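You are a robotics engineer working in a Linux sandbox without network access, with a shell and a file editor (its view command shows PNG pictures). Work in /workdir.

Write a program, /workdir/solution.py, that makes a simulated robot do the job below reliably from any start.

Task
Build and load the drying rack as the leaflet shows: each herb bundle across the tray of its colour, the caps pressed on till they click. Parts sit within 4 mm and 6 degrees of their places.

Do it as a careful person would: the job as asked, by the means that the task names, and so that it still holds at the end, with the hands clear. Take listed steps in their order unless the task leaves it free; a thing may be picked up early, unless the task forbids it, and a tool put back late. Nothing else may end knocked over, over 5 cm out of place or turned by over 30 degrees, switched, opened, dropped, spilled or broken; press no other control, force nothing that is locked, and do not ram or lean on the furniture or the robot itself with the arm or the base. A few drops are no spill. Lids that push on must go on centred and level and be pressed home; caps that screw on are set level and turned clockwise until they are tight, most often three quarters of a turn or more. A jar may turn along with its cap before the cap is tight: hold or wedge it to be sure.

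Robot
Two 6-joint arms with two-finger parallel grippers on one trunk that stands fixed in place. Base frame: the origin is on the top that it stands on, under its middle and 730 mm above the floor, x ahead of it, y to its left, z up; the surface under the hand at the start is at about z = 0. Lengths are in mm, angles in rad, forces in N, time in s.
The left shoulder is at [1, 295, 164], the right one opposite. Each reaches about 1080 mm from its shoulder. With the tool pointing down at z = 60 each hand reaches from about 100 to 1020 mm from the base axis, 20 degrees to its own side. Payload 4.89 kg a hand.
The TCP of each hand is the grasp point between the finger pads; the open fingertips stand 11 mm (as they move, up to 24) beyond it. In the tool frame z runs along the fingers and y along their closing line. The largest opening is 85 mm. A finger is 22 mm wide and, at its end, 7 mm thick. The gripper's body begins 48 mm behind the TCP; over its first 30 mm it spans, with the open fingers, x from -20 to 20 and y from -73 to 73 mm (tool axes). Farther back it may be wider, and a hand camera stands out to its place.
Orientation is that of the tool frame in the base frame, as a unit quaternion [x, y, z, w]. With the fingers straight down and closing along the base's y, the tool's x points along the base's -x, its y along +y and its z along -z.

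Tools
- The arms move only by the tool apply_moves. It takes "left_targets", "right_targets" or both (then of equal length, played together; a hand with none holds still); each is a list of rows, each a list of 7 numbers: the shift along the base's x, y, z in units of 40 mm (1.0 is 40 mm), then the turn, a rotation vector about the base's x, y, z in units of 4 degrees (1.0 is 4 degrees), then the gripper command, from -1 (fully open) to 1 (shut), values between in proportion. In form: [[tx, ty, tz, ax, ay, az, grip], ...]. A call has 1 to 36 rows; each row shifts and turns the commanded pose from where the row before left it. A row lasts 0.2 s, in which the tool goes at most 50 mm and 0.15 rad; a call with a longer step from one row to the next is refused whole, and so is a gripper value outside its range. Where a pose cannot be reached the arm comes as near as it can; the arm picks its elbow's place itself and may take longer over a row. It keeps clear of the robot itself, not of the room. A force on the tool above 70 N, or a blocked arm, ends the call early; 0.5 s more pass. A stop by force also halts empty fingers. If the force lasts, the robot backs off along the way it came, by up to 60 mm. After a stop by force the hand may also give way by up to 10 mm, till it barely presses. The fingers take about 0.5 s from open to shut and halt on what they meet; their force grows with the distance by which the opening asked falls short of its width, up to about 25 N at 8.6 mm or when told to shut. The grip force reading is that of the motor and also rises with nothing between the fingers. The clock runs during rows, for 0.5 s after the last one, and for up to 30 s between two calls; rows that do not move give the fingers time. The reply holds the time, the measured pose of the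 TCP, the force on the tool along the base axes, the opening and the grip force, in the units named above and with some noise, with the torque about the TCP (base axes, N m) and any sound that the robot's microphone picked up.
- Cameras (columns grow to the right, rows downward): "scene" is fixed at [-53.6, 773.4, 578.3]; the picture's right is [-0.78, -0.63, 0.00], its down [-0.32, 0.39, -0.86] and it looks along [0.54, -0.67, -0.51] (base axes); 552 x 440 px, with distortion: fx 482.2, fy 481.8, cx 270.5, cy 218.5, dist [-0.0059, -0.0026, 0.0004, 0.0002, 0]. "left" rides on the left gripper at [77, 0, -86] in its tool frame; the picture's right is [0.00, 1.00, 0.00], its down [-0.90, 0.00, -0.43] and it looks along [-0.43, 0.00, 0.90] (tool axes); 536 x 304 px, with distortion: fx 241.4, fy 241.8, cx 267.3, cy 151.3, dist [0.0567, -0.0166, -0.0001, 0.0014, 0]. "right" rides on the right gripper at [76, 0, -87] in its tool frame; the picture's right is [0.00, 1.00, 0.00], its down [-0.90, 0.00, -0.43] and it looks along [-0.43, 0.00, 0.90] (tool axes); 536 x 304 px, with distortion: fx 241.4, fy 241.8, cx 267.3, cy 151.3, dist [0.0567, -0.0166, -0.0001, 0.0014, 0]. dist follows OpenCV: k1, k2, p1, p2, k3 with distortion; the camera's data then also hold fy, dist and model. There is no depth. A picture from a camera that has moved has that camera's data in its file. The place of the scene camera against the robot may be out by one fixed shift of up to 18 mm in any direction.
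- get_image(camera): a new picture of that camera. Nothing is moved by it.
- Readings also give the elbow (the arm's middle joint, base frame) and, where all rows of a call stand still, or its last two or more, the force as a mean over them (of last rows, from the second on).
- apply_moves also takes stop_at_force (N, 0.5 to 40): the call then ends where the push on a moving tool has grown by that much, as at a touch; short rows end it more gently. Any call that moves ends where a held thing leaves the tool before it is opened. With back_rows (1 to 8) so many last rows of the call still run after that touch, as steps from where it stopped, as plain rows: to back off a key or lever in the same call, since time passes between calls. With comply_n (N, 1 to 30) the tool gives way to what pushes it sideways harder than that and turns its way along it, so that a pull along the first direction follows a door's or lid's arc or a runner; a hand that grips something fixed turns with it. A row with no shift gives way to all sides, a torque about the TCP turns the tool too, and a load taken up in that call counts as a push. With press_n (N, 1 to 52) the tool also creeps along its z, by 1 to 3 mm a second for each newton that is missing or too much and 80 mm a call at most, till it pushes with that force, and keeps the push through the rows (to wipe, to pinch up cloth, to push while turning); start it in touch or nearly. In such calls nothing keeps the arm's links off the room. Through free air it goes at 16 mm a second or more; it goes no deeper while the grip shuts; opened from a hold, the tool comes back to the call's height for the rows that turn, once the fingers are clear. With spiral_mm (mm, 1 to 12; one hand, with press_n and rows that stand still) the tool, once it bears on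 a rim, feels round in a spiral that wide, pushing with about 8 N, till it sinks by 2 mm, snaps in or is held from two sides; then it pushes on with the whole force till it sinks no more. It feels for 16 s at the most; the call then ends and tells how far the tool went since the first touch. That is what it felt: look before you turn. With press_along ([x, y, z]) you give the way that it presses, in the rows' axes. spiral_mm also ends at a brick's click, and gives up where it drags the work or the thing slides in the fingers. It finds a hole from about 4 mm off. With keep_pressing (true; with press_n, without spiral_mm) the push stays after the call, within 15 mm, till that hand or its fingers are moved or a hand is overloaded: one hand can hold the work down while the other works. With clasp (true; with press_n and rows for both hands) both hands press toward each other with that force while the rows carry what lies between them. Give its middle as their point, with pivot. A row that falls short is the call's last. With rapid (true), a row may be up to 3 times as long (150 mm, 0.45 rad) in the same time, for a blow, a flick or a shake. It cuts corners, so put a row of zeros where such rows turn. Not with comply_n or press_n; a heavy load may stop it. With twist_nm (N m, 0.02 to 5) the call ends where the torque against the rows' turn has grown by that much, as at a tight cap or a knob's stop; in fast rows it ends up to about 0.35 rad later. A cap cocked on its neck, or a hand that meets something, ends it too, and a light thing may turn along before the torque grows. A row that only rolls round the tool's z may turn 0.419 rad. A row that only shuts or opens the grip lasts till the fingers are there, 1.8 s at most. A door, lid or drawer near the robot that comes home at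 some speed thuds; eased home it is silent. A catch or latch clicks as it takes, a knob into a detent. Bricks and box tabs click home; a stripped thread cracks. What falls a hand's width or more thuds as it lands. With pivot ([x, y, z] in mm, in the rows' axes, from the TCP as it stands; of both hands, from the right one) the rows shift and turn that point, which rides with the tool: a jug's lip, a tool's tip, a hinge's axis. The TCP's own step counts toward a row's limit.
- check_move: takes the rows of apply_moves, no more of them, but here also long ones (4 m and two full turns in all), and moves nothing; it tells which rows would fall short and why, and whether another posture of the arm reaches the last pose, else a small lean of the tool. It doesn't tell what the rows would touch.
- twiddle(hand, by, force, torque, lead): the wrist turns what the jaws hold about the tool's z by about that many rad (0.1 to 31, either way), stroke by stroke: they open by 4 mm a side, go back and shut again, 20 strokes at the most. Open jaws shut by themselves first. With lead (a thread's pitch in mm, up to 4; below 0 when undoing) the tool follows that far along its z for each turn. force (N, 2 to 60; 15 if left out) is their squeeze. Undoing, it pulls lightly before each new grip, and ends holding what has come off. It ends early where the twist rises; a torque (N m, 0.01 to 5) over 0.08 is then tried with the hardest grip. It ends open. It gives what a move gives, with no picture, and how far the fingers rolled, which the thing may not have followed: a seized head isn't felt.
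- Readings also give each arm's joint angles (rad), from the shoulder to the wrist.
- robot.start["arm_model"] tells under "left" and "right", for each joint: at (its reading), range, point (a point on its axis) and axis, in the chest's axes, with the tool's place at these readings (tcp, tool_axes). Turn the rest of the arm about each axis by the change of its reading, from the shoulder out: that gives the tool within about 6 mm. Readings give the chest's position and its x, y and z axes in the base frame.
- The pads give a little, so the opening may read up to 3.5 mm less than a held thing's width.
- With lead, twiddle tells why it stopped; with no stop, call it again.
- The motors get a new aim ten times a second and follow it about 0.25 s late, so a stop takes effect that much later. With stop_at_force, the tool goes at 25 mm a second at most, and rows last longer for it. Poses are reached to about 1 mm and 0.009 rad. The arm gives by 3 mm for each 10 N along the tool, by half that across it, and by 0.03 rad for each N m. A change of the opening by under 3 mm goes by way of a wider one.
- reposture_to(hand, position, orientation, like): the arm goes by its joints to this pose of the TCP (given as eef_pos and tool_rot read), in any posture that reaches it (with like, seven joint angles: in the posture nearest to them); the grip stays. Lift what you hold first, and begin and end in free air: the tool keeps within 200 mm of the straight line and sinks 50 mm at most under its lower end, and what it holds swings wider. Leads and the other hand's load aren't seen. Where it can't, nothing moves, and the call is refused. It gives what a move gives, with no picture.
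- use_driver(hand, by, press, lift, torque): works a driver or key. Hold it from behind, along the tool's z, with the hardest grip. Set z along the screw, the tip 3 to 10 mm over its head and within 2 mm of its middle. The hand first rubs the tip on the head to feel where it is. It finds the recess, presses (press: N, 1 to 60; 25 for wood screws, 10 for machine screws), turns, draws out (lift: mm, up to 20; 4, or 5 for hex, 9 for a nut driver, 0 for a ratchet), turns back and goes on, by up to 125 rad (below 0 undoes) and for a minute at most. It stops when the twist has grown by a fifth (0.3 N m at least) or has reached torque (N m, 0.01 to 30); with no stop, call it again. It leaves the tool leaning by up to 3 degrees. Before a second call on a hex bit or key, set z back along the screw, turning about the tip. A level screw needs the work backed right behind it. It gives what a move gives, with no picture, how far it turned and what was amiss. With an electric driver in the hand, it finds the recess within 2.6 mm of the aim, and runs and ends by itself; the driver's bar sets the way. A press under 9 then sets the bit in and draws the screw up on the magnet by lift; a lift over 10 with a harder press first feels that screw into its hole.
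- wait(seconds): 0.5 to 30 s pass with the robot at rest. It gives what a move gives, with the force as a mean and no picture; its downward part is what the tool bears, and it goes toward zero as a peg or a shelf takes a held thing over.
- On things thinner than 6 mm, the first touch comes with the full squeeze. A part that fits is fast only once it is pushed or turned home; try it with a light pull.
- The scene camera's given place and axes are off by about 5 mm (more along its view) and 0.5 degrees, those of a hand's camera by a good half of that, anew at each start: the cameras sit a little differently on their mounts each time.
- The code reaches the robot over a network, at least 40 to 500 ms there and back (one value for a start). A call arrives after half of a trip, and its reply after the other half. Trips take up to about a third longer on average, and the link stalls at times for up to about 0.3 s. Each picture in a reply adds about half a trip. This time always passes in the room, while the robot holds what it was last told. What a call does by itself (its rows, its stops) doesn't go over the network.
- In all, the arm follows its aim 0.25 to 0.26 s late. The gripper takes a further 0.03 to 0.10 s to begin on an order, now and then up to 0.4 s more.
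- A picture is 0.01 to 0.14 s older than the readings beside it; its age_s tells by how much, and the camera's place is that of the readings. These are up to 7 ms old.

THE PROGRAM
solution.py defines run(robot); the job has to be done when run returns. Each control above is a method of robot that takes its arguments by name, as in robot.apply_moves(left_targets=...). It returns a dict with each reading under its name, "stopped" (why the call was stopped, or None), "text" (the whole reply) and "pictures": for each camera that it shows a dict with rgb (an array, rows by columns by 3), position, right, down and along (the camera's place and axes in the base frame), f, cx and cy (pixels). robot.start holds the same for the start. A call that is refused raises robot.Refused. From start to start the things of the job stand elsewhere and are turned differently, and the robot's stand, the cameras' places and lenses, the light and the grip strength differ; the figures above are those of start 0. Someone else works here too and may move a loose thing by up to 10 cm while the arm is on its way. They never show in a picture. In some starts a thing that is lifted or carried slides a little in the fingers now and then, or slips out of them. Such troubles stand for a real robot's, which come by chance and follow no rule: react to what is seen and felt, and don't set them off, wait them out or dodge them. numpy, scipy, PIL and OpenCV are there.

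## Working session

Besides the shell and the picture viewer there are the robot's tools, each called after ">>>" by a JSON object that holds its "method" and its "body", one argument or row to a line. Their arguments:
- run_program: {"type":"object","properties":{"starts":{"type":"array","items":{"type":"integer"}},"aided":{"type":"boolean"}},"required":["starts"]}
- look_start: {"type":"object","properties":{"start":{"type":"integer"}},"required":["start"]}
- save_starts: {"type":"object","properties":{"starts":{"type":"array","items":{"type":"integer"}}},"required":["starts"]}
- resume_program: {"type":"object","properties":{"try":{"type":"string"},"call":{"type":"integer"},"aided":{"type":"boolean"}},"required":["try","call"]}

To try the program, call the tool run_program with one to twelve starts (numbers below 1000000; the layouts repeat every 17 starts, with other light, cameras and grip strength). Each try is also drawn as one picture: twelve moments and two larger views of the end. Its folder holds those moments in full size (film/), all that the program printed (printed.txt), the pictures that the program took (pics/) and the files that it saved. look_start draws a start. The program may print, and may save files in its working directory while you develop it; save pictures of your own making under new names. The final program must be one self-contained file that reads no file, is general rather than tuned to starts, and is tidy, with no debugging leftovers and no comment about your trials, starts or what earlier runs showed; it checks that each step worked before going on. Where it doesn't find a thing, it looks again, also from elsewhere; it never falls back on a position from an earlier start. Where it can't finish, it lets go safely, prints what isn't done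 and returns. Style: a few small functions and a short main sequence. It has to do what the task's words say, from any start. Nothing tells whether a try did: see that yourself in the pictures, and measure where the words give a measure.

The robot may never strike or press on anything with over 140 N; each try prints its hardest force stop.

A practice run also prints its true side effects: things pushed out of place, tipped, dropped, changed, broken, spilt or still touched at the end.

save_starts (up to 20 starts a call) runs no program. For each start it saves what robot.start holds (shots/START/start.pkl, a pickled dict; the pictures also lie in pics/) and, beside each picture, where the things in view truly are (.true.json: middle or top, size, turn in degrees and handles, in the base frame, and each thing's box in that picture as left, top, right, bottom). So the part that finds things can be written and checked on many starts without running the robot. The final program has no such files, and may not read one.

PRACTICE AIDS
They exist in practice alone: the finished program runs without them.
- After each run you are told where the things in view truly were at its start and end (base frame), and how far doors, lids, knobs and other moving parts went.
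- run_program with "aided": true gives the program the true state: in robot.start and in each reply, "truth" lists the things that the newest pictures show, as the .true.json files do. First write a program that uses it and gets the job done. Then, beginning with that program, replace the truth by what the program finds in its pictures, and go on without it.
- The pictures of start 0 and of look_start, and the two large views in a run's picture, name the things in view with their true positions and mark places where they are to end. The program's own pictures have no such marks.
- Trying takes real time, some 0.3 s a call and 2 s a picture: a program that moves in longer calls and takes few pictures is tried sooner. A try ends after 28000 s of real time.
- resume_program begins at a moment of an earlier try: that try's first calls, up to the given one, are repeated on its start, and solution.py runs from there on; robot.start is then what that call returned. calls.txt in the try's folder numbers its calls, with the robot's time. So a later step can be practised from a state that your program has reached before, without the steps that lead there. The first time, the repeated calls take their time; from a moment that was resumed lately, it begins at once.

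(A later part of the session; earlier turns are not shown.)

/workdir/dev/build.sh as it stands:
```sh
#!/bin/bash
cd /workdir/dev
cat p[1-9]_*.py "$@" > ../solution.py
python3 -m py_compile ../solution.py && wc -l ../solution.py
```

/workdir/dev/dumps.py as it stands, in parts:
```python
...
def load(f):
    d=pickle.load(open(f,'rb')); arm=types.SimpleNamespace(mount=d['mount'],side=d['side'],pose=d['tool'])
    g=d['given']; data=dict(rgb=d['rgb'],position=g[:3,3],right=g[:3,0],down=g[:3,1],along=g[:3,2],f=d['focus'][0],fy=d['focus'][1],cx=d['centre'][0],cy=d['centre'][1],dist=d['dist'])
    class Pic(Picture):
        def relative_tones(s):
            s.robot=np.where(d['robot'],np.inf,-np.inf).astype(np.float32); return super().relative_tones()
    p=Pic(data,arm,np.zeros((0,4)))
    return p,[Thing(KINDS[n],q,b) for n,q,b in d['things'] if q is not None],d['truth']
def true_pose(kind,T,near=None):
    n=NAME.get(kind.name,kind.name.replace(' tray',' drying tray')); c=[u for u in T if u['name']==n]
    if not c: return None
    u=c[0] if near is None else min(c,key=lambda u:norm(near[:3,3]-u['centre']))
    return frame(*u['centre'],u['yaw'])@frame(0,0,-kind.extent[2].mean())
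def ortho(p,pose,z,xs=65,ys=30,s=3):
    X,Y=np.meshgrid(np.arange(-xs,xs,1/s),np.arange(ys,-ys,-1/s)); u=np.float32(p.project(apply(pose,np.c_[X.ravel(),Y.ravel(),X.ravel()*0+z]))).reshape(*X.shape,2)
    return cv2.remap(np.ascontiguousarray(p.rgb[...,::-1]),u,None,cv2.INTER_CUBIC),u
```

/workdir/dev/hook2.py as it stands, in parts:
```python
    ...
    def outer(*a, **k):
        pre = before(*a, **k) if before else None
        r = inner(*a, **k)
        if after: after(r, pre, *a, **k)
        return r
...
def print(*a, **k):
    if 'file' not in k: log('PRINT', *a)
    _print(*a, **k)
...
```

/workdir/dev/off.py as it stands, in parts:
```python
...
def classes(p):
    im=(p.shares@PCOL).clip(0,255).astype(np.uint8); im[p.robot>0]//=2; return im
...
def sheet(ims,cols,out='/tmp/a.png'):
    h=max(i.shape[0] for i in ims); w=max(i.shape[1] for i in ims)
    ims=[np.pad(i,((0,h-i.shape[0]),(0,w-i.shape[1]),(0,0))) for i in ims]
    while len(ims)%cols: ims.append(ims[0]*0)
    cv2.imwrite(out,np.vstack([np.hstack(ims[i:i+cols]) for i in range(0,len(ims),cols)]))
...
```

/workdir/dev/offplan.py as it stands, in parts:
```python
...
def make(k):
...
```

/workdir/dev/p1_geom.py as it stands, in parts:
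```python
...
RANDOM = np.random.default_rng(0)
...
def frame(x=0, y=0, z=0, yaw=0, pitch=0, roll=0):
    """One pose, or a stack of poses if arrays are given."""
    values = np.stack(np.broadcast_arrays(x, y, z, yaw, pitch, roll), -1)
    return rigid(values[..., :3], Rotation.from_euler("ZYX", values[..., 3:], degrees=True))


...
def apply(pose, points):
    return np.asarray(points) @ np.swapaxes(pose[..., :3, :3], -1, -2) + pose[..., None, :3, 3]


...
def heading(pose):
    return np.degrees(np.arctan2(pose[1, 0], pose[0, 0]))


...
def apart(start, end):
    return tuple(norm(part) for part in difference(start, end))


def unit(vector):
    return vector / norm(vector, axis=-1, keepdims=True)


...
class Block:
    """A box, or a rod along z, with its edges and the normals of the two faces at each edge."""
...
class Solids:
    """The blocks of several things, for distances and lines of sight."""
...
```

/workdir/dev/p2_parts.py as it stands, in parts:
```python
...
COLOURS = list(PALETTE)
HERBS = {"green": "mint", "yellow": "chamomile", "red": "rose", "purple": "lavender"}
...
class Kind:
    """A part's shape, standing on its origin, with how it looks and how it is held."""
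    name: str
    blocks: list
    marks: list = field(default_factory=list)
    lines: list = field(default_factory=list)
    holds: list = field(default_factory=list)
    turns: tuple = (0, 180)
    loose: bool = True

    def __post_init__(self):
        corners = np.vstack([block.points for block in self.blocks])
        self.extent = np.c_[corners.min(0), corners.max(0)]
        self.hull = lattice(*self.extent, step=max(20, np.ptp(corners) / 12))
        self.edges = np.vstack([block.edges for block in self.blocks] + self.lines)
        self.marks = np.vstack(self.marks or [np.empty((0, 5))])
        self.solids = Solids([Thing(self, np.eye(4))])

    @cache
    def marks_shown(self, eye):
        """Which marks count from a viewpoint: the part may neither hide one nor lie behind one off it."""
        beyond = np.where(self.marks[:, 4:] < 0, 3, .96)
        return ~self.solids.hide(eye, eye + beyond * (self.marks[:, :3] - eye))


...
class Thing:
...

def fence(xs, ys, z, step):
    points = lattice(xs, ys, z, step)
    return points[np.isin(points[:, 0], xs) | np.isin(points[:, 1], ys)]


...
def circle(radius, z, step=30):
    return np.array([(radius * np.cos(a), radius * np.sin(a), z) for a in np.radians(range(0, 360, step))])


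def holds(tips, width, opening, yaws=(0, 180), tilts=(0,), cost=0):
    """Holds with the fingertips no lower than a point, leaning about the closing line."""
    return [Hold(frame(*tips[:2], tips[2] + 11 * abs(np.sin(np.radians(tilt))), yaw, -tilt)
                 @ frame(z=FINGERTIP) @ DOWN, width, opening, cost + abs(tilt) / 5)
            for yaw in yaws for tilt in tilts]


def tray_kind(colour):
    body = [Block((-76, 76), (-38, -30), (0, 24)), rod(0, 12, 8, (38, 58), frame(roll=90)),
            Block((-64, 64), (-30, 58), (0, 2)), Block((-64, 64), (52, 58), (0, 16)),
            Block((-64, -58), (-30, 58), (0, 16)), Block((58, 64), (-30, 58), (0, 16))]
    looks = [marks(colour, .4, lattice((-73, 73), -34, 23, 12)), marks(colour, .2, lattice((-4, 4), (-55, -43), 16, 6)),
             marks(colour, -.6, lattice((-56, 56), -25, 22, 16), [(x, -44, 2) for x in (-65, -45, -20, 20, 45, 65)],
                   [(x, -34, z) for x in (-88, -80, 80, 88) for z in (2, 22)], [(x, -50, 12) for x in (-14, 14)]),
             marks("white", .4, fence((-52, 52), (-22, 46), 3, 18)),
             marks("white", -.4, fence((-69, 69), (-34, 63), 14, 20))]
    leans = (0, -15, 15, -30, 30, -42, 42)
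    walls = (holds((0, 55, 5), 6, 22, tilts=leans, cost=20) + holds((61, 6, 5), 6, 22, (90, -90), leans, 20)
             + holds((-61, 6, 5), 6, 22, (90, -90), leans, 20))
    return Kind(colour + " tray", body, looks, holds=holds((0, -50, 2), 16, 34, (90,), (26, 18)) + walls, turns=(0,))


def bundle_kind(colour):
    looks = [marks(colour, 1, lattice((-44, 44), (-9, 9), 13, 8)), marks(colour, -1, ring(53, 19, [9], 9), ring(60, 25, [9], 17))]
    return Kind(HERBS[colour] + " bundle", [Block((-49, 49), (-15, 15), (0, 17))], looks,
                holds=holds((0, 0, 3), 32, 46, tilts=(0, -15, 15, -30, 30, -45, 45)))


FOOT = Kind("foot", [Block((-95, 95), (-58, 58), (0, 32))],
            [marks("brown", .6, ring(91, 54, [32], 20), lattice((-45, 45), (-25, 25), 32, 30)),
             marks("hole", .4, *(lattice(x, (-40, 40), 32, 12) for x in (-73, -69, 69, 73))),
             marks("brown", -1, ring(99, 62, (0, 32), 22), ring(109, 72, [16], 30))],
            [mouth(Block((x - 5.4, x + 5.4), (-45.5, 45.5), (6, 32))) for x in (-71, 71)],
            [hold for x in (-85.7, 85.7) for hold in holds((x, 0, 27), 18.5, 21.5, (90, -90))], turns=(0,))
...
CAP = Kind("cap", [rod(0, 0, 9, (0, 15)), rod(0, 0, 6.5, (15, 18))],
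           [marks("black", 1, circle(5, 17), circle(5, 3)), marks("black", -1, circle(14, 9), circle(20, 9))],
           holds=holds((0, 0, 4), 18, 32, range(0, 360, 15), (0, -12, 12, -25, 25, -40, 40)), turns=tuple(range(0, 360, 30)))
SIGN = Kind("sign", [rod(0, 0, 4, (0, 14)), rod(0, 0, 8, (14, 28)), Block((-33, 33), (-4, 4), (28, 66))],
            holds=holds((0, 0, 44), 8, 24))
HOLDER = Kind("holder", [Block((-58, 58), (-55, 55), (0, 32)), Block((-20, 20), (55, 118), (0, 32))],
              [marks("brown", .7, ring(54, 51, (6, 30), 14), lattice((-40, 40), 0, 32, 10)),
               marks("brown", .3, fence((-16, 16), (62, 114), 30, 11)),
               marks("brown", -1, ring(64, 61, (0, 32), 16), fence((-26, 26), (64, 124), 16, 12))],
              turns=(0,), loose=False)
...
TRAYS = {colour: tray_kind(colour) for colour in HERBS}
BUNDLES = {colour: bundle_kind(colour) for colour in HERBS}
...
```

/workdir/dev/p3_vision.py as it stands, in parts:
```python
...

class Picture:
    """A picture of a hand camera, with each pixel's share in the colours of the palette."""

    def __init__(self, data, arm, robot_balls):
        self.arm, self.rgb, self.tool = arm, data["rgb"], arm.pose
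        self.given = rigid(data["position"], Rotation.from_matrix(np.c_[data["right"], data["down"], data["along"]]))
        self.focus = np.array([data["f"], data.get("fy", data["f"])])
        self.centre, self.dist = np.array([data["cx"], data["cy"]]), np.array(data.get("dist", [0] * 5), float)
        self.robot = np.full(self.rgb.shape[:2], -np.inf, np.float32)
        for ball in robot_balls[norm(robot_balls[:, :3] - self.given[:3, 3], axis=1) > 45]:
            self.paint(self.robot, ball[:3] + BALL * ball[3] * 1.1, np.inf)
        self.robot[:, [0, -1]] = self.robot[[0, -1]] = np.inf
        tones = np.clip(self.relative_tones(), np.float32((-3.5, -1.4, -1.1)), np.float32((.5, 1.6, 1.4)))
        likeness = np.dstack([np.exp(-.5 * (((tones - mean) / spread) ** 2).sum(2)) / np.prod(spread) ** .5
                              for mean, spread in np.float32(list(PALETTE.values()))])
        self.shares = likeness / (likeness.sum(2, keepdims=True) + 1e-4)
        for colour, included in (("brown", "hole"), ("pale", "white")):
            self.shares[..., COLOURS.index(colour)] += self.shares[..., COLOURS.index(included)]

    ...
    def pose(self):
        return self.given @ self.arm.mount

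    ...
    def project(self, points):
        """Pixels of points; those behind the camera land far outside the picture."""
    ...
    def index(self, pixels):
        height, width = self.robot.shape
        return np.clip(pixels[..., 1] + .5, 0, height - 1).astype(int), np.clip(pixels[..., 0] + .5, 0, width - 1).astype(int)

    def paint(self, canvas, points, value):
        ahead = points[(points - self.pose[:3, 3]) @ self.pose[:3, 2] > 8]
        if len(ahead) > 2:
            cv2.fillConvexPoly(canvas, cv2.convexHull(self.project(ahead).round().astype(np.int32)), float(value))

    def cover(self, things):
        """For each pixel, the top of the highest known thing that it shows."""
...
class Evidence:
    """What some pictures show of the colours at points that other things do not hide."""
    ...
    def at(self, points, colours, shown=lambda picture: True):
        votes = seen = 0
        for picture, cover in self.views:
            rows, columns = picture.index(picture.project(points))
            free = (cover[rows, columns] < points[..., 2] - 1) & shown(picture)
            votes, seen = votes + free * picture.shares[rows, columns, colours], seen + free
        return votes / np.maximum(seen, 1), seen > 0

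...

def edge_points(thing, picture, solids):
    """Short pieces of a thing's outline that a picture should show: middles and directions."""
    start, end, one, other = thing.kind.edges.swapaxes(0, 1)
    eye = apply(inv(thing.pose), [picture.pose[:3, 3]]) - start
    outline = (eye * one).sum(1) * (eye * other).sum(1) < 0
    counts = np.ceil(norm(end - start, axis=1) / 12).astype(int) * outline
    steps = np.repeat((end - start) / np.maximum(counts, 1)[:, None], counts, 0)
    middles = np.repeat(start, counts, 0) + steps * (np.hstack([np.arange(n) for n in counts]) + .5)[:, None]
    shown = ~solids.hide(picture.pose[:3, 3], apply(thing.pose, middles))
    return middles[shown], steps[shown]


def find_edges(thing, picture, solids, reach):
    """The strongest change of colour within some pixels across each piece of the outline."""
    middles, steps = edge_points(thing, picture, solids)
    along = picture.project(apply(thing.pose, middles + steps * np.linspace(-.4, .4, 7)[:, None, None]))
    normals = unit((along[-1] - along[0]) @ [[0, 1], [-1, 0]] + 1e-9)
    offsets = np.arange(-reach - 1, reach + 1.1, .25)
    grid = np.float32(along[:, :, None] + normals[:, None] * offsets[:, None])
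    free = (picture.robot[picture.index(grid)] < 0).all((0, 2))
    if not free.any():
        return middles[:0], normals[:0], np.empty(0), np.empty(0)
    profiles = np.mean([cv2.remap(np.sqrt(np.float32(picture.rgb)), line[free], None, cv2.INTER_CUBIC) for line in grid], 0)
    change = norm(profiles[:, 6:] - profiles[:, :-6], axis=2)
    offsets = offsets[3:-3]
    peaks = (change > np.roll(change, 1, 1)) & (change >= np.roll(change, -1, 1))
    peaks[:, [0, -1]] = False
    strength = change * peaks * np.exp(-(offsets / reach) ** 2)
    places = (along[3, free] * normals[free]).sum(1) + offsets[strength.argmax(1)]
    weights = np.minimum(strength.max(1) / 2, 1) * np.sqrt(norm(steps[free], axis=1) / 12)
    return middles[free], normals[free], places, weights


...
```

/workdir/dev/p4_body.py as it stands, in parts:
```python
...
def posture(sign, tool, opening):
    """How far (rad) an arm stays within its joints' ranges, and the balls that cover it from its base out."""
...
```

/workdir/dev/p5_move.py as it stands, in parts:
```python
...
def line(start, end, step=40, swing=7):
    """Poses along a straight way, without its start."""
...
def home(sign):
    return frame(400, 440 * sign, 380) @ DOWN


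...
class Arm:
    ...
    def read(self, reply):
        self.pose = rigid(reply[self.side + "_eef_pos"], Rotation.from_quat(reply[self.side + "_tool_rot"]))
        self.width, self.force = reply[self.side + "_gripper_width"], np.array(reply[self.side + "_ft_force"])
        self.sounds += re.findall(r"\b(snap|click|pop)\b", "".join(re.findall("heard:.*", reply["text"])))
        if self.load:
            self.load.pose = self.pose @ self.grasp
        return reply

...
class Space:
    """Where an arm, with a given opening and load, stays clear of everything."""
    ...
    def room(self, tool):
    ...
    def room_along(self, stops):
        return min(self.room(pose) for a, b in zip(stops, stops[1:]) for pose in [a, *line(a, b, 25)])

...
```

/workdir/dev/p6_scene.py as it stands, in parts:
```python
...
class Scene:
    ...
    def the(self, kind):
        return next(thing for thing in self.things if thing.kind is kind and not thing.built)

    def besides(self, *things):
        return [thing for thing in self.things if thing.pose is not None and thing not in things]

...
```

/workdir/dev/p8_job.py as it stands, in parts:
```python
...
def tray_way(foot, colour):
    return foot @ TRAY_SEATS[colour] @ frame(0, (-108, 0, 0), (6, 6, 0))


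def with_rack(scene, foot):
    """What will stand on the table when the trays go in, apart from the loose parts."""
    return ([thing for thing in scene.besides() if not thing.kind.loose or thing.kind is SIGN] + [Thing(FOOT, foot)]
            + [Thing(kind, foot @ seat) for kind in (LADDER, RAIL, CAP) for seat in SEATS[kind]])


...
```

View /tmp/a.png

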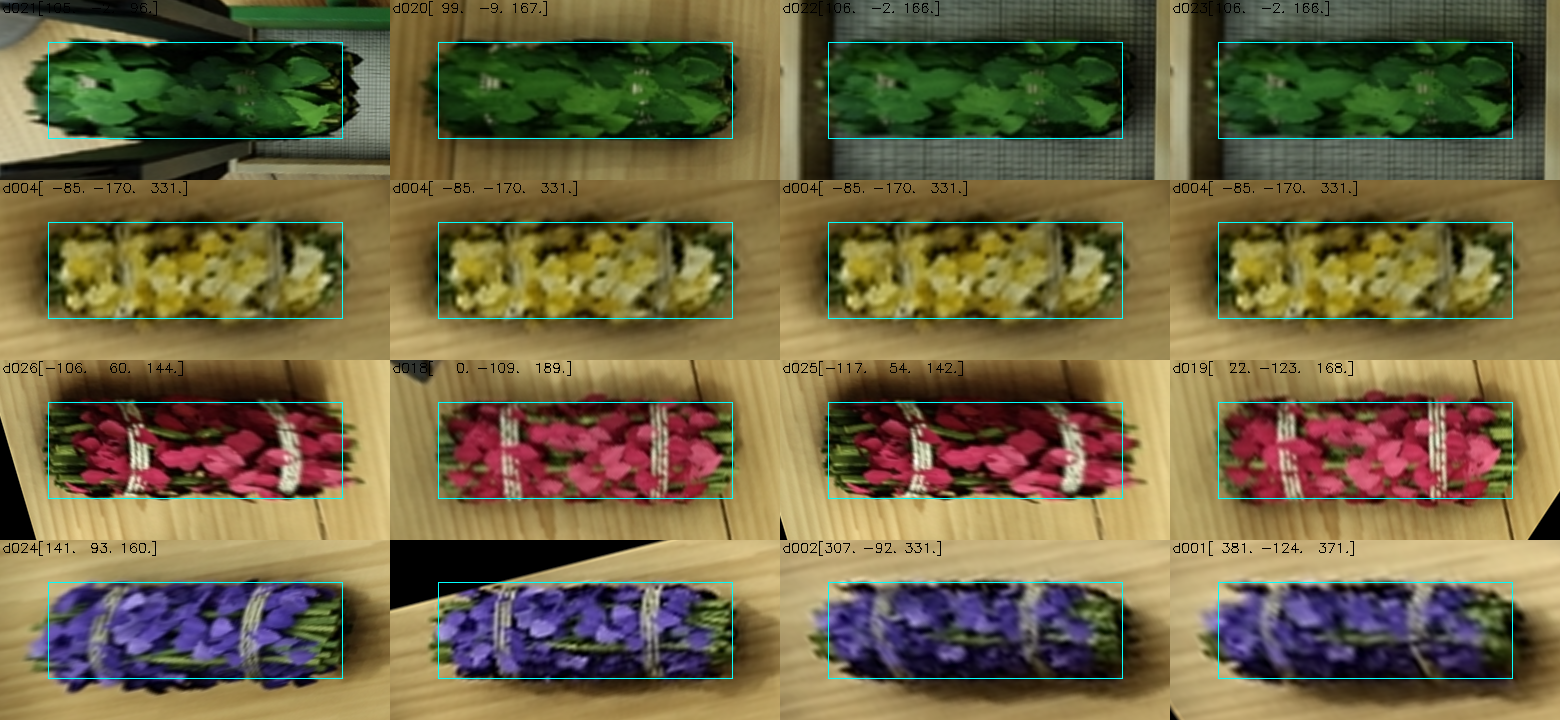

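```bash
cd /workdir/dev; python3 - <<'E'
s=open('p3_vision.py').read()
i=s.index('def find_edges'); 
s=s[:i]+'''class Outline:
    """How sharply the colour changes across each piece of a thing's outline, within some pixels of it."""

    def __init__(self, thing, pictures, solids, reach):
        self.offsets, self.pieces, changes, lengths = np.arange(-reach - .25, reach + .3, .25), [], [], []
        across = np.arange(-reach - 1, reach + 1.1, .25)[:, None]
        for picture in pictures:
            middles, steps = edge_points(thing, picture, solids)
            along = picture.project(apply(thing.pose, middles + steps * np.linspace(-.4, .4, 7)[:, None, None]))
            normals = unit((along[-1] - along[0]) @ [[0, 1], [-1, 0]] + 1e-9)
            grid = np.float32(along[:, :, None] + normals[:, None] * across)
            free = (picture.robot[picture.index(grid)] < 0).all(0)
            free = free[:, 6:] & free[:, :-6]
            used = free.mean(1) > (.5 if reach > 4 else .99)
            if used.any():
                profiles = np.mean([cv2.remap(picture.roots, line[used], None, cv2.INTER_CUBIC) for line in grid], 0)
                changes.append(norm(profiles[:, 6:] - profiles[:, :-6], axis=2) * free[used])
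                lengths.append(norm(steps[used], axis=1))
                self.pieces.append((picture, middles[used], normals[used], along[3, used]))
        change = np.vstack(changes or [self.offsets[None][:0]])
        self.peaks = change * ((change > np.roll(change, 1, 1)) & (change >= np.roll(change, -1, 1)))
        self.peaks[:, [0, -1]] = 0
        self.weights = np.sqrt(np.hstack([[], *lengths]) / 12)

    def shifts(self, pose):
        """By how many pixels each piece would be shifted at another pose."""
        return np.hstack([[], *(((picture.project(apply(pose, middles)) - pixels) * normals).sum(1)
                                for picture, middles, normals, pixels in self.pieces)])

    def support(self, shifts):
        """For each row of shifts, the share of the outline that would then lie on an edge."""
        nearness = np.exp(-.5 * np.subtract.outer(self.offsets, self.offsets) ** 2)
        strength = np.minimum(np.tanh(self.peaks / 3) @ nearness, 1)
        columns = np.clip((shifts - self.offsets[0]) * 4 + .5, 0, len(self.offsets) - 1).astype(int)
        return strength[np.arange(len(strength)), columns] @ self.weights / max(self.weights.sum(), 8)

    def nearest(self):
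        """The shift of the likeliest edge at each piece, and how far it can be trusted."""
        strength = self.peaks * np.exp(-(self.offsets / self.offsets[-2]) ** 2)
        return self.offsets[strength.argmax(1)], np.minimum(strength.max(1) / 2, 1) * self.weights


def fit(thing, pictures, others, freedom=(4, 4, 0, 4, 0, 0), pivot=np.eye(4), reach=12):
    """Moves a thing's outline onto its edges in the pictures; returns the share of edges that agree.

    freedom: how far it may plausibly shift and turn along the pivot's axes, in the order of frame().
    """
    start, values = thing.pose, np.zeros(6)

    def posed(values):
        return start @ pivot @ frame(*values * freedom) @ inv(pivot)

    for reach in (reach, 3, 2, 1.5):
        outline, base = Outline(thing, pictures, Solids([thing, *others]), reach), values
        slopes = np.array([outline.shifts(posed(base + step)) / .01 for step in np.eye(6) * .01])
        if reach > 4:
            tries = RANDOM.normal(size=(3000, 6)) * RANDOM.uniform(0, 2.5, (3000, 1))
            for spread in (.5, .25, .12, .06):
                tries = tries[np.argsort(.015 * np.log1p((tries ** 2).sum(1)) - outline.support(tries @ slopes))[:60]]
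                values, tries = tries[0], np.vstack([tries, np.repeat(tries, 12, 0) + RANDOM.normal(0, spread, (720, 6))])
        else:
            places, weights = outline.nearest()
            for _ in range(4):
                miss = (values - base) @ slopes - places
                weighted = slopes * weights ** 2 / (1 + (3 * miss / reach) ** 2)
                values = values - np.linalg.solve(weighted @ slopes.T + .5 * np.eye(6), weighted @ miss + .5 * values)
        thing.pose = posed(values)
    return outline.support(outline.shifts(thing.pose))
'''
s=s.replace('''        self.arm, self.rgb, self.tool = arm, data["rgb"], arm.pose
''','''        self.arm, self.rgb, self.tool, self.roots = arm, data["rgb"], arm.pose, np.sqrt(np.float32(data["rgb"]))
''')
open('p3_vision.py','w').write(s)
s=open('p2_parts.py').read()
s=s.replace('[Block((-49, 49), (-15, 15), (0, 17))], looks,','[Block((-17.5, -.5), (-16, 16), (-49, 49), frame(pitch=90), rod=True)], looks,')
open('p2_parts.py','w').write(s)
E
cat > t_fit.py <<'E'
exec(open('/workdir/dev/dumps.py').read())
import collections
R=collections.defaultdict(list); rng=np.random.default_rng(1)
for f in sorted(glob.glob(sys.argv[1]+'/d*.pkl')):
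    p,th,T=load(f)
    for t in th:
        if t.built or not t.kind.loose or t.kind is FOOT: continue
        q=true_pose(t.kind,T or [],t.pose)
        if q is None or apart(q,t.pose)[0]>15 or q[2,3]>8 and t.kind is not SIGN: continue
        u=p.project(apply(q,t.kind.hull)); d=norm(p.pose[:3,3]-q[:3,3])
        if (p.cover([o for o in th if o is not t and not (o.kind is HOLDER) and 'tray' not in o.kind.name])[p.index(u)]>0).mean()>.25 or d>330: continue
        keep=t.pose
        for i in range(3):
            t.pose=q@frame(*rng.normal(0,3,2),0,rng.normal(0,3)); t0=time.time(); a=fit(t,[p],[o for o in th if o is not t]); e=inv(q)@t.pose
            eye=apply(inv(q),[p.pose[:3,3]])[0]
            R[t.kind.name].append((e[0,3]*(np.sign(eye[0]) if 'bundle' in t.kind.name else 1),e[1,3],0 if t.kind is CAP else heading(e),a,time.time()-t0,int(f.split('/')[-1][1:4])))
        t.pose=keep
for n,v in R.items():
    v=np.array(v); print(n,len(v),'med',np.median(v[:,:3],0),'sd',v[:,:3].std(0),'agree',np.round(np.percentile(v[:,3],[0,50])*100),'t',v[:,4].mean().round(2),'bad',[(int(r[5]),*r[:3].round().astype(int).tolist()) for r in v if norm(r[:3])>3][:6])
E
python3 t_fit.py /workdir/runs/013_start4
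```

```text
top rail 9 med [0.4 0.2 0.3] sd [0.5 0.2 0.1] agree [80. 81.] t 0.02 bad []
sign 3 med [-0.1 -0.4  1.3] sd [2.8 5.  1. ] agree [58. 76.] t 0.01 bad [(5, -6, -11, -1)]
mint bundle 12 med [-0.7  0.3 -0.4] sd [3.4 0.8 1. ] agree [61. 66.] t 0.01 bad [(9, 4, -1, -2), (9, 4, -2, 1), (9, 4, -1, -3), (22, 6, 1, -1), (23, 8, 0, 0)]
cap 18 med [ 0.2 -0.   0. ] sd [0.2 0.6 0. ] agree [62. 70.] t 0.01 bad []
rose bundle 30 med [-1.1  0.5  0. ] sd [3.9 2.4 2.8] agree [43. 51.] t 0.01 bad [(15, -7, 0, 0), (15, -7, 0, 0), (17, -1, 6, -6), (17, -3, 1, 5), (18, -2, -2, -1), (19, 2, 1, 3)]
lavender bundle 9 med [ 1.5  0.1 -0.8] sd [6.1 3.  1.3] agree [38. 60.] t 0.01 bad [(15, 5, -3, 0), (15, 5, -4, -1), (15, 1, -3, 0), (24, -7, 1, -1), (24, 9, 1, 0), (24, 4, -9, -4)]
green tray 18 med [ 0.  -0.6  0.2] sd [0.5 3.2 0.1] agree [53. 62.] t 0.02 bad [(17, 1, 5, 1), (24, 0, -8, 0), (24, 0, -8, 0), (24, 0, -8, 0)]
chamomile bundle 3 med [ 3.9  0.5 -2.7] sd [0.8 0.2 0.4] agree [41. 42.] t 0.01 bad [(20, 2, 1, -3), (20, 4, 0, -3), (20, 4, 1, -3)]
```

```bash
cd /workdir/dev; cat > /tmp/t1.py <<'E'
exec(open('/workdir/dev/dumps.py').read())
ims=[]
for n,c in ((20,'green'),(21,'green'),(22,'green'),(4,'yellow'),(20,'yellow'),(25,'red'),(18,'red'),(24,'purple')):
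    p,th,T=load(glob.glob(f'/workdir/runs/013*/d{n:03d}*.pkl')[0]); q=true_pose(BUNDLES[c],T)
    im,u=ortho(p,q,9); cl=cv2.remap(classes(p),u,None,cv2.INTER_LINEAR)
    tint=p.shares[...,[COLOURS.index(x) for x in {c,'green','yellow'}]].sum(2); g=cv2.remap(tint,u,None,cv2.INTER_LINEAR)
    tones=p.relative_tones(); ch=np.hypot(tones[...,1]/.3,np.minimum(tones[...,2],0)/.6+np.maximum(tones[...,2]-.5,0)/.5); ch=cv2.remap(ch,u,None,cv2.INTER_LINEAR)
    ims+=[im,cl,np.dstack([(g*255).clip(0,255).astype(np.uint8)]*3),np.dstack([(ch*200).clip(0,255).astype(np.uint8)]*3)]
    t=Thing(BUNDLES[c],q); m,s=edge_points(t,p,Solids([t])); m=apply(q,m); e=p.pose[:3,3]; z=q[2,3]+9; m=apply(inv(q),e+(m-e)*((z-e[2])/(m[:,2]-e[2]))[:,None])
    for i in ims[-4:]:
        for a in m: cv2.circle(i,(int((a[0]+65)*3),int((30-a[1])*3)),1,(255,255,0),-1)
sheet(ims,4)
E
python3 /tmp/t1.py
```

```text
(no output)
```

View /tmp/a.png

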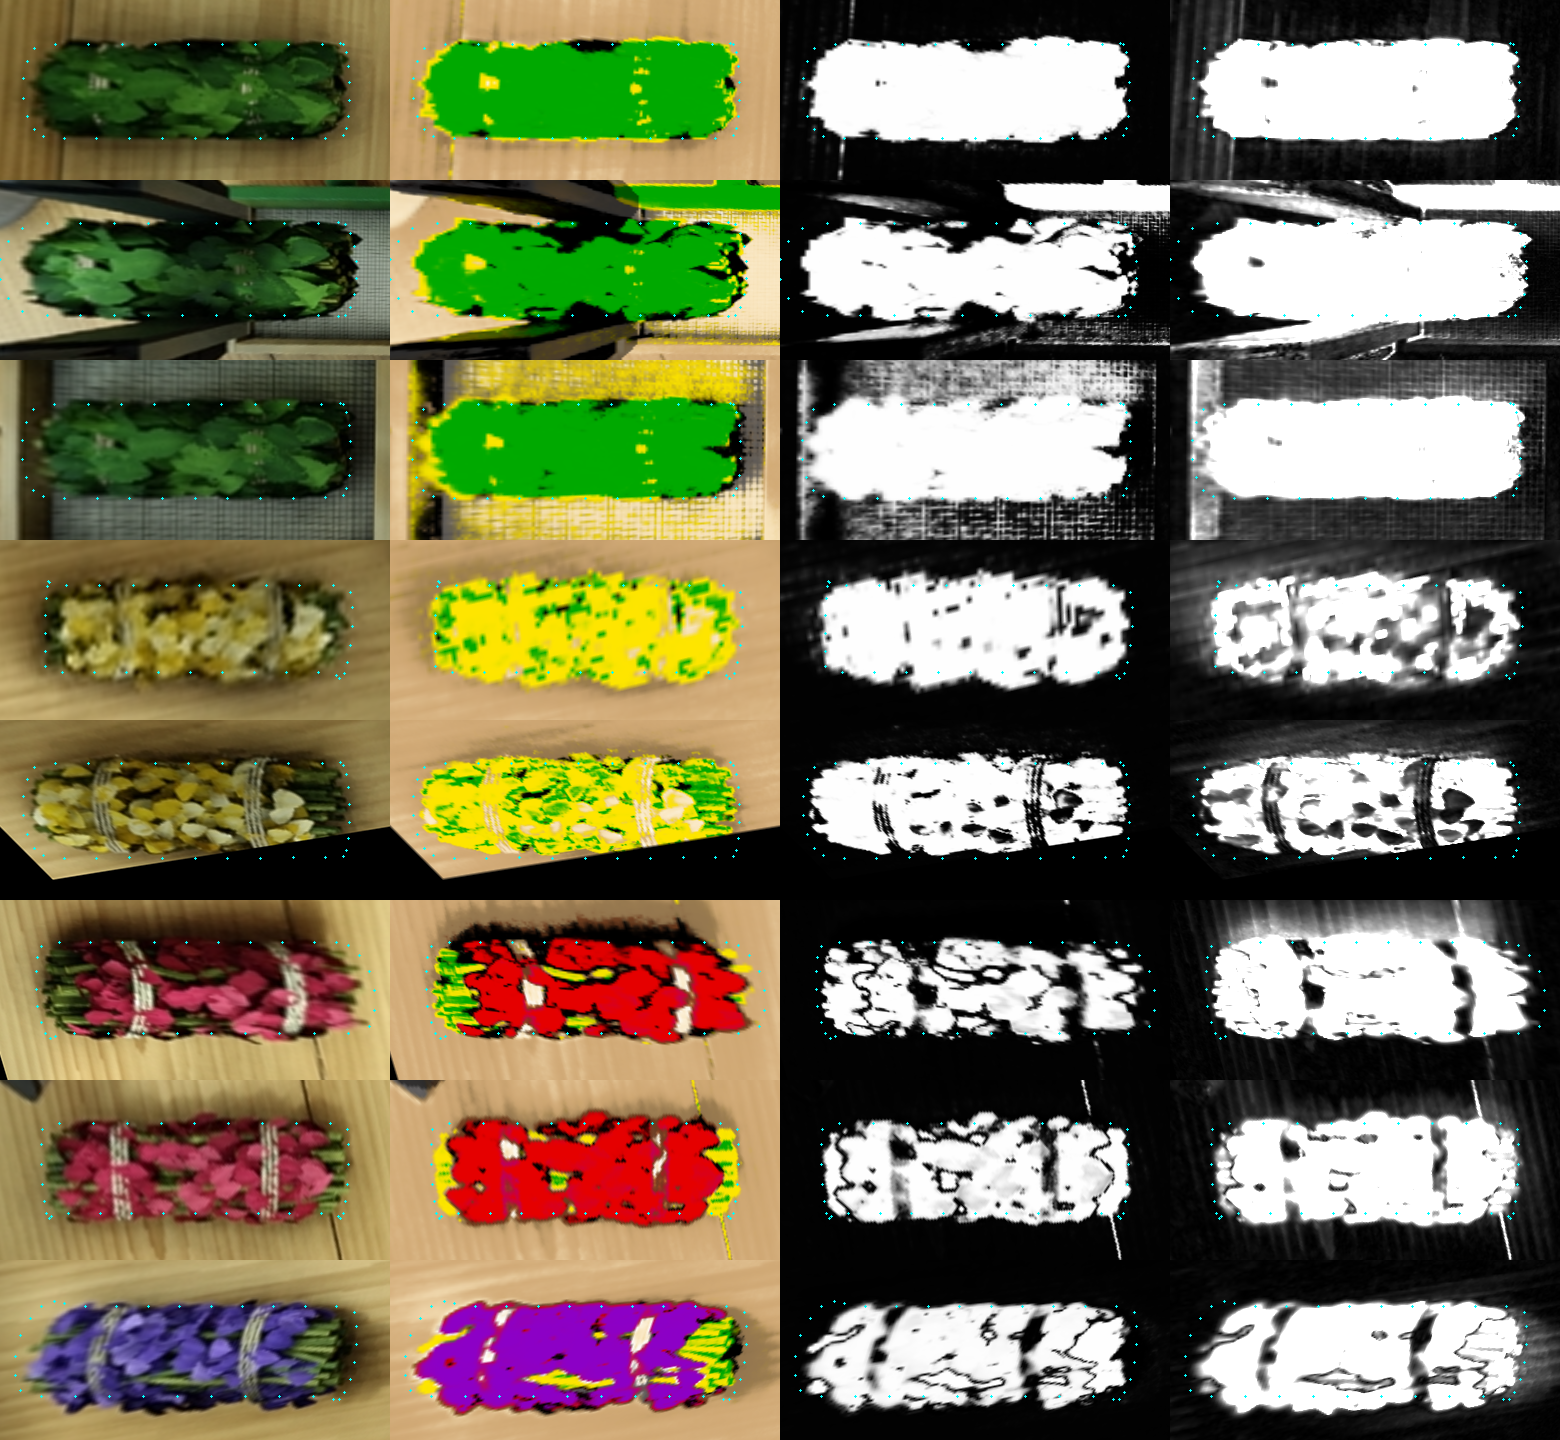

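```bash
cd /workdir/dev; python3 - <<'E'
s=open('p3_vision.py').read()
old=s[s.index('                profiles = np.mean([cv2.remap(picture.roots'):s.index('                lengths.append(')]
new='''                changes.append(picture.change_across(grid[:, used], thing.kind.tint) * free[used])
'''
s=s.replace(old,new)
s=s.replace('''    def paint(self, canvas''','''    def change_across(self, grid, tint):
        """How fast the colour changes along bunches of lines; given a tint, only where that begins or ends."""
        def change(image):
            profiles = np.mean([cv2.remap(image, lines, None, cv2.INTER_CUBIC) for lines in grid], 0)
            return norm(np.atleast_3d(profiles[:, 6:] - profiles[:, :-6]), axis=2)

        if not tint:
            return change(self.roots)
        mask = self.shares[..., [COLOURS.index(colour) for colour in tint]].sum(2)
        mask = cv2.GaussianBlur(cv2.morphologyEx(mask, cv2.MORPH_CLOSE, np.ones((5, 5))), (0, 0), PAR[0])
        return (change(self.roots) ** PAR[1] * 3 ** (1 - PAR[1])) * change(mask) * PAR[0] * 2

    def paint(self, canvas''')
s=s.replace('for reach in (reach, 3, 2, 1.5):','for reach in (reach, *thing.kind.reaches):')
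s=s.replace('class Picture:','PAR = [1.5, 1]\nclass Picture:')
open('p3_vision.py','w').write(s)
s=open('p2_parts.py').read()
s=s.replace("    loose: bool = True\n","    loose: bool = True\n    tint: set = ()\n    reaches: tuple = (3, 2, 1.5)\n")
s=s.replace("+ walls, turns=(0,))","+ walls, turns=(0,), tint={colour, 'green'} if colour == 'yellow' else {colour})")
s=s.replace("holds=holds((0, 0, 3), 32, 46, tilts=(0, -15, 15, -30, 30, -45, 45)))","holds=holds((0, 0, 3), 32, 46, tilts=(0, -15, 15, -30, 30, -45, 45)), tint={colour, 'green'} | ({'yellow'} if colour != 'green' else set()), reaches=(4, 4))")
s=s.replace("[Block((-17.5, -.5), (-16, 16), (-49, 49), frame(pitch=90), rod=True)]","[Block((-17.5, -.5), (-16, 16), (-47, 47), frame(pitch=90), rod=True)]")
open('p2_parts.py','w').write(s)
E
sed -i 's/^R=collections/PAR[:]=eval(sys.argv[2]) if len(sys.argv)>2 else PAR\nR=collections/' t_fit.py
for p in "1.5,1" "1.5,0" "1.5,.5"; do echo $p; python3 t_fit.py /workdir/runs/013_start4 $p | grep -e bundle -e tray; done
```

```text
1.5,1
mint bundle 12 med [ 0.8  0.5 -0.3] sd [1.4 1.  0.2] agree [48. 56.] t 0.01 bad [(22, 4, 1, -1), (23, 3, 1, 0)]
rose bundle 30 med [ 1.1 -0.7  0.1] sd [2.6 2.3 2. ] agree [34. 44.] t 0.01 bad [(15, 8, -1, 0), (15, -8, -2, -2), (15, 8, -2, 0), (17, 2, -2, -3), (17, 2, -2, -3), (17, 2, -2, -3)]
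lavender bundle 9 med [-1.  -0.2  0.5] sd [3.9 2.5 1.4] agree [31. 37.] t 0.01 bad [(24, 7, 1, 0), (24, 7, 1, 0), (25, -4, -5, 3), (25, -3, -5, 3), (25, -3, -5, 3)]
green tray 18 med [ 0.1 -0.3  0.2] sd [0.8 0.4 0.2] agree [21. 26.] t 0.02 bad []
chamomile bundle 3 med [ 0.3  1.3 -1.4] sd [0.2 0.2 0.6] agree [35. 35.] t 0.01 bad []
1.5,0
mint bundle 12 med [ 3.2  0.5 -0.4] sd [2.2 0.7 0.5] agree [33. 48.] t 0.01 bad [(20, 3, 0, 0), (20, 3, 0, 0), (22, 5, 1, -1), (22, 5, 1, 0), (22, 5, 1, -1), (23, 5, 1, -1)]
rose bundle 30 med [ 0.8 -0.8 -0.5] sd [2.5 1.4 1.7] agree [28. 36.] t 0.01 bad [(15, 7, -1, 0), (15, -8, -1, -2), (15, 7, -1, 0), (22, 1, 0, -3), (25, -1, 0, -5), (26, 0, 1, -7)]
lavender bundle 9 med [-1.8 -0.3  1.2] sd [2.8 2.  2.5] agree [25. 30.] t 0.01 bad [(15, -1, 0, 6), (24, 6, 1, 1), (25, -2, -4, 5), (25, -2, -4, 5), (25, -2, -4, 4)]
green tray 18 med [-0.1 -0.3  0.4] sd [2.2 0.7 0.3] agree [19. 24.] t 0.03 bad [(22, 9, -1, 0)]
chamomile bundle 3 med [ 0.4  1.7 -0.1] sd [3.7 0.5 1.1] agree [21. 33.] t 0.01 bad [(20, 8, 2, 1)]
1.5,.5
mint bundle 12 med [ 0.7  0.5 -0.4] sd [1.7 0.9 0.3] agree [50. 56.] t 0.01 bad [(22, 5, 1, -1), (23, 4, 1, -1)]
rose bundle 30 med [ 1.1 -0.8 -0.2] sd [2.6 2.3 1.6] agree [34. 44.] t 0.01 bad [(15, 8, -1, 0), (15, -9, -2, -2), (15, 8, -1, 0), (17, 2, -2, -2), (17, 2, -2, -1), (21, 1, 4, 4)]
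lavender bundle 9 med [-1.7 -0.4  0.6] sd [3.  2.3 1.6] agree [29. 37.] t 0.01 bad [(24, 7, 1, 1), (25, -3, -5, 3), (25, -3, -5, 4), (25, -3, -5, 3)]
green tray 18 med [ 0.  -0.3  0.3] sd [0.9 0.4 0.2] agree [20. 27.] t 0.03 bad []
chamomile bundle 3 med [ 0.1  1.3 -1.4] sd [4.8 0.1 0.3] agree [30. 40.] t 0.01 bad [(20, 10, 2, -1)]
```

```bash
cd /workdir/dev; cat > t_bal.py <<'E'
exec(open('/workdir/dev/dumps.py').read())
import collections
def balance(thing,pictures,others,Z,close):
    ev=Evidence(pictures,others); x,y=np.meshgrid(np.arange(-60,61.),np.arange(-24,25.)); grid=np.dstack([x,y,0*x+Z])
    for _ in range(6):
        pts=apply(thing.pose,grid); res=[ev.at(pts,COLOURS.index(c)) for c in thing.kind.tint]
        w=np.where(res[0][1],sum(r[0] for r in res),(abs(x)<49)&(abs(y)<16)).astype(np.float32)
        if close: w=cv2.morphologyEx(np.pad(w,close),cv2.MORPH_CLOSE,np.ones((close,close)))[close:-close,close:-close]
        m=cv2.moments(np.float32(w>.5))
        thing.pose=thing.pose@frame(m['m10']/m['m00']-60,m['m01']/m['m00']-24,0,np.degrees(np.arctan2(2*m['mu11'],m['mu20']-m['mu02'])/2))
L=[(f,load(f)) for a in sys.argv[1:] for f in sorted(glob.glob(a+'/d*.pkl'))]
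for Z,close in ((9,0),(9,9),(10,9),(11,9),(11,13)):
  R=collections.defaultdict(list); rng=np.random.default_rng(1); print(Z,close)
  for f,(p,th,T) in L:
    for t in th:
        if t.built or 'bundle' not in t.kind.name: continue
        q=true_pose(t.kind,T or [],t.pose)
        if q is None or apart(q,t.pose)[0]>15 or q[2,3]>8: continue
        u=p.project(apply(q,t.kind.hull)); d=norm(p.pose[:3,3]-q[:3,3])
        if (p.cover([o for o in th if o is not t and not (o.kind is HOLDER) and 'tray' not in o.kind.name])[p.index(u)]>0).mean()>.1 or d>330: continue
        keep=t.pose
        t.pose=q@frame(*rng.normal(0,3,2),0,rng.normal(0,3)); balance(t,[p],[o for o in th if o is not t],Z,close); e=inv(q)@t.pose
        eye=np.sign(apply(inv(q),[p.pose[:3,3]])[0])
        R[t.kind.name].append((e[0,3]*eye[0],e[1,3]*eye[1],heading(e),int(f.split('/')[-1][1:4])))
        t.pose=keep
  for n,v in R.items():
    v=np.array(v); print('  ',n,len(v),'med',np.median(v[:,:3],0),'sd',v[:,:3].std(0),'bad',[(int(r[3]),*r[:3].round().astype(int).tolist()) for r in v if norm(r[:3])>3][:6])
E
python3 t_bal.py /workdir/runs/013_start4
```

```text
9 0
   rose bundle 8 med [ 0.5  0.2 -0.5] sd [0.9 0.4 0.5] bad []
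   lavender bundle 2 med [ 0.2 -0.2  2.1] sd [3.1 1.3 0.3] bad [(15, 3, 1, 2), (24, -3, -1, 2)]
   mint bundle 3 med [ 0.7 -0.6  0.5] sd [0.7 0.3 0.1] bad []
9 9
   rose bundle 8 med [ 0.2 -0.2 -0.2] sd [1.3 0.5 0.6] bad []
   lavender bundle 2 med [-0.8 -0.1  1.6] sd [1.9 1.6 0.9] bad [(24, -3, -2, 2)]
   mint bundle 3 med [ 0.6 -0.7  0.3] sd [0.6 0.4 0.1] bad []
10 9
   rose bundle 8 med [ 0.7  0.5 -0.4] sd [1.2 0.4 0.7] bad [(15, 3, 2, -1)]
   lavender bundle 2 med [-0.   0.6  1.8] sd [1.6 1.6 0.8] bad [(24, -2, -1, 3)]
   mint bundle 3 med [ 1.1 -0.6  0.6] sd [0.6 0.4 0.1] bad []
11 9
   rose bundle 8 med [ 1.1  1.3 -0.4] sd [1.5 0.5 0.7] bad [(15, 5, 2, -1)]
   lavender bundle 2 med [0.6 1.3 1.7] sd [1.4 1.8 0.8] bad [(15, 2, 3, 1)]
   mint bundle 3 med [ 1.6 -0.7  0.4] sd [0.6 0.4 0.1] bad []
11 13
   rose bundle 8 med [ 1.4  1.3 -0.3] sd [2.  0.5 0.7] bad [(15, 7, 2, -1)]
   lavender bundle 2 med [0.6 1.3 1.6] sd [1.  1.7 0.9] bad [(15, 2, 3, 1)]
   mint bundle 3 med [ 1.8 -0.6  0.5] sd [0.7 0.4 0.1] bad []
```

```bash
cd /workdir/dev; python3 - <<'E'
s=open('p3_vision.py').read()
s=s.replace('PAR = [1.5, 1]\n','')
old=s[s.index("        mask = self.shares[..., [COLOURS"):s.index("    def paint(self, canvas")]
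s=s.replace(old,'''        mask = cv2.morphologyEx(self.shares[..., tint].sum(2), cv2.MORPH_CLOSE, np.ones((5, 5)))
        return change(self.roots) * change(cv2.GaussianBlur(mask, (0, 0), 1.5)) * 3

''')
s=s.replace('for reach in (reach, *thing.kind.reaches):','for reach in (reach, 3, 2, 1.5):')
s=s.replace('''def edge_points(''','''def balance(bundle, evidence):
    """Centres a bundle, whose outline is ragged, on the patch of its colours."""
    x, y = np.meshgrid(np.arange(-60., 61), np.arange(-24., 25))
    for _ in range(6):
        points = apply(bundle.pose, np.dstack([x, y, 0 * x + 9]))
        votes, seen = zip(*(evidence.at(points, colour) for colour in bundle.kind.tint))
        patch = cv2.moments(np.float32(np.where(seen[0], sum(votes) > .5, (abs(x) < 49) & (abs(y) < 16))))
        if patch["m00"]:
            turn = np.degrees(np.arctan2(2 * patch["mu11"], patch["mu20"] - patch["mu02"])) / 2
            bundle.pose = bundle.pose @ frame(patch["m10"] / patch["m00"] - 60, patch["m01"] / patch["m00"] - 24, 0, turn)


def edge_points(''')
open('p3_vision.py','w').write(s)
s=open('p2_parts.py').read()
s=s.replace("    tint: set = ()\n    reaches: tuple = (3, 2, 1.5)\n","    tint: list = ()\n")
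s=s.replace("tint={colour, 'green'} if colour == 'yellow' else {colour})","\n                tint=tint(colour, \"green\" if colour == \"yellow\" else colour))")
s=s.replace(", tint={colour, 'green'} | ({'yellow'} if colour != 'green' else set()), reaches=(4, 4))",",\n                tint=tint(colour, \"green\", colour if colour == \"green\" else \"yellow\"))")
s=s.replace('''def fence(''','''def tint(*colours):
    return sorted({COLOURS.index(colour) for colour in colours})


def fence(''')
s=s.replace("[Block((-17.5, -.5), (-16, 16), (-47, 47), frame(pitch=90), rod=True)]","[Block((-49, 49), (-15, 15), (0, 17))]")
open('p2_parts.py','w').write(s)
E
./build.sh hook.py hook2.py; (V=1 timeout 500 python3 offplan.py 1 8 > /tmp/o1 2>&1 & V=1 timeout 500 python3 offplan.py 9 10 11 > /tmp/o2 2>&1; wait); cat /tmp/o1 /tmp/o2; cat > /tmp/t1.py <<'E'
exec(open('/workdir/dev/offplan.py').read().split('OUT=[]')[0])
sc=make(2); sp=Space(sc.arms[0],34,sc.besides()); p=home(-1)
import timeit; print(timeit.timeit(lambda:sp.room(p),number=200)/200*1e3,'ms', timeit.timeit(lambda:posture(-1,p,34),number=200)/200*1e3)
for k in range(17):
    sc=make(k); things=with_rack(sc,sc.foot.pose); tray=sc.the(TRAYS['green']); o=[]
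    for arm in sc.arms:
        o.append([[int(max(-99,min(Space(arm,34,things).room_along(tray_way(sc.foot.pose,c)@h.pose),Space(arm,34,things,None,tray,inv(h.pose)).room(tray_way(sc.foot.pose,c)[0]@h.pose)))) for h in tray.kind.holds[:2]] for c in HERBS])
    print(k,sc.foot.pose[:2,3],round(heading(sc.foot.pose)),*o)
E
python3 /tmp/t1.py
```

```text
1355 ../solution.py
   left yellow tray [202. 163. 101. -32.  15.   0.] [ 73.  94. 102. 102. 102. 102.] 0.41
   left yellow tray [ 256. -176.   76.   88.   15.    0.] [22. 20.  2. -0. -4. 10.] 0.44
1 29s ladL38 ladR39 topL41 topL45 capR43 capR40 capR37 capR54 greR51* minR45 greR39 NOROUTE yelL64* chaR46 yelR42 redR52* rosR43 redR41 purR56* lavR47 purR38 sigL39
8 18s ladL36 ladL38 topL37 topL42 capR41 capR49 capR39 capR44 greR59* minR44 greR44 yelL59* chaR48 yelR48 redR53* FAILED the rose bundle is out of reach
   right green tray [ 258. -284.   98.  158.  -26.    0.] [ 19.  -9. -17. -11.  32.  71.] 0.07
   right green tray [227. -56.  81.  -5. -26.   0.] [20. 20. 20. 20. 27. 46.] 0.35
9 19s ladL38 ladR40 topL39 topL43 capR50 capR62 capR40 capR38 minR43 NOROUTE greR41 chaR63 yelL47 redR51* rosR43 redR38 purR59* lavR48 purR39 sigL40
   right purple tray [289. 175. 101. -95. -30.   0.] [ 31.   8.   2.   7.  20. -inf] 0.21
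   right purple tray [ 188. -181.   76.  163.  -30.   -0.] [23. 23. 23. 29. 47. 70.] 0.3
10 31s ladL35 ladL37 topL36 topL44 capR42 capR39 capR54 capL49 greR53* minR44 greR43 yelL66* chaR47 yelR44 redR53* rosR49 redR39 NOROUTE purR67* lavR44 purR41 sigL34
   right red tray [ 263. -569.   98.  160.  -18.    0.] [30. 30. 30. 30. 30. 30.] 0.34
   right red tray [332. 348.  73. -78. -18.   0.] [  2.   2. -13. -inf -inf -inf] 0.37
   right None [332. 348.  98. -78. -18.   0.] [  2.   2. -inf -inf -inf -inf] 0.32
   right None [ 649. -414.   96.   27.   -0.    0.] [26. 26. 26. 26. 26. 26.] 0.99
11 29s ladL42 ladL38 topL40 topL42 capR44 capR43 capR43 capR36 greR67* minR60 greL47 yelL52* chaR53 yelL43 NOROUTE redR64* NOROUTE rosR61 redL41 purL55* lavR56 purL40 sigL38
0.7630366549983592 ms 0.22447373999966658
0 [438. -48.] 75 [[-57, -56], [-56, -43], [-39, -21], [-39, -21]] [[-57, -56], [-56, -43], [-38, -21], [-38, -21]]
1 [ 376. -102.] -74 [[-99, 9], [11, -6], [19, 17], [7, 16]] [[-52, -26], [-52, -22], [-47, -14], [-39, -13]]
2 [384.  32.] -94 [[-10, 9], [-10, -6], [-10, 12], [-10, 12]] [[4, 9], [4, -6], [20, 17], [18, 16]]
3 [304.   3.] 1 [[19, 9], [11, -6], [19, 17], [18, 16]] [[19, 9], [11, -6], [19, 17], [18, 16]]
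4 [397.  29.] -86 [[7, 9], [7, -6], [11, 17], [11, 16]] [[7, 9], [7, -6], [18, 17], [18, 16]]
5 [432. -98.] -96 [[20, 9], [11, -6], [20, 17], [18, 16]] [[20, 9], [11, -6], [20, 17], [18, 16]]
6 [430. -96.] 85 [[-59, -54], [-57, -43], [-39, -23], [-39, -22]] [[-59, -54], [-57, -43], [-38, -23], [-38, -22]]
7 [414.  35.] -96 [[6, 9], [6, -6], [6, 17], [6, 16]] [[19, 9], [11, -6], [19, 17], [18, 16]]
8 [394.  45.] 1 [[19, 9], [11, -6], [19, 17], [18, 16]] [[19, 9], [11, -6], [19, 17], [18, 16]]
9 [410. -72.] -95 [[20, 9], [11, -6], [20, 17], [18, 16]] [[8, 9], [8, -6], [8, 17], [8, 16]]
10 [334.   5.] -22 [[-99, 9], [11, -6], [20, 17], [18, 16]] [[-6, -3], [-12, -6], [-2, 10], [14, 16]]
11 [373. -62.] 172 [[13, 9], [11, -6], [19, 17], [18, 16]] [[13, 9], [11, -6], [19, 17], [18, 16]]
12 [402.  25.] -96 [[0, 9], [0, -6], [0, 17], [0, 16]] [[19, 9], [11, -6], [19, 17], [18, 16]]
13 [418. -71.] -178 [[13, 9], [11, -6], [19, 17], [18, 16]] [[13, 9], [11, -6], [19, 17], [18, 16]]
14 [407. -64.] 173 [[13, 9], [11, -6], [19, 17], [18, 16]] [[13, 9], [11, -6], [19, 17], [18, 16]]
15 [408. -77.] 81 [[-58, -54], [-57, -43], [-24, -23], [-28, -22]] [[-58, -54], [-57, -43], [-24, -23], [-28, -22]]
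16 [428. -24.] 91 [[-52, -61], [-51, -43], [-39, -25], [-39, -20]] [[-52, -61], [-51, -43], [-39, -25], [-39, -20]]
```

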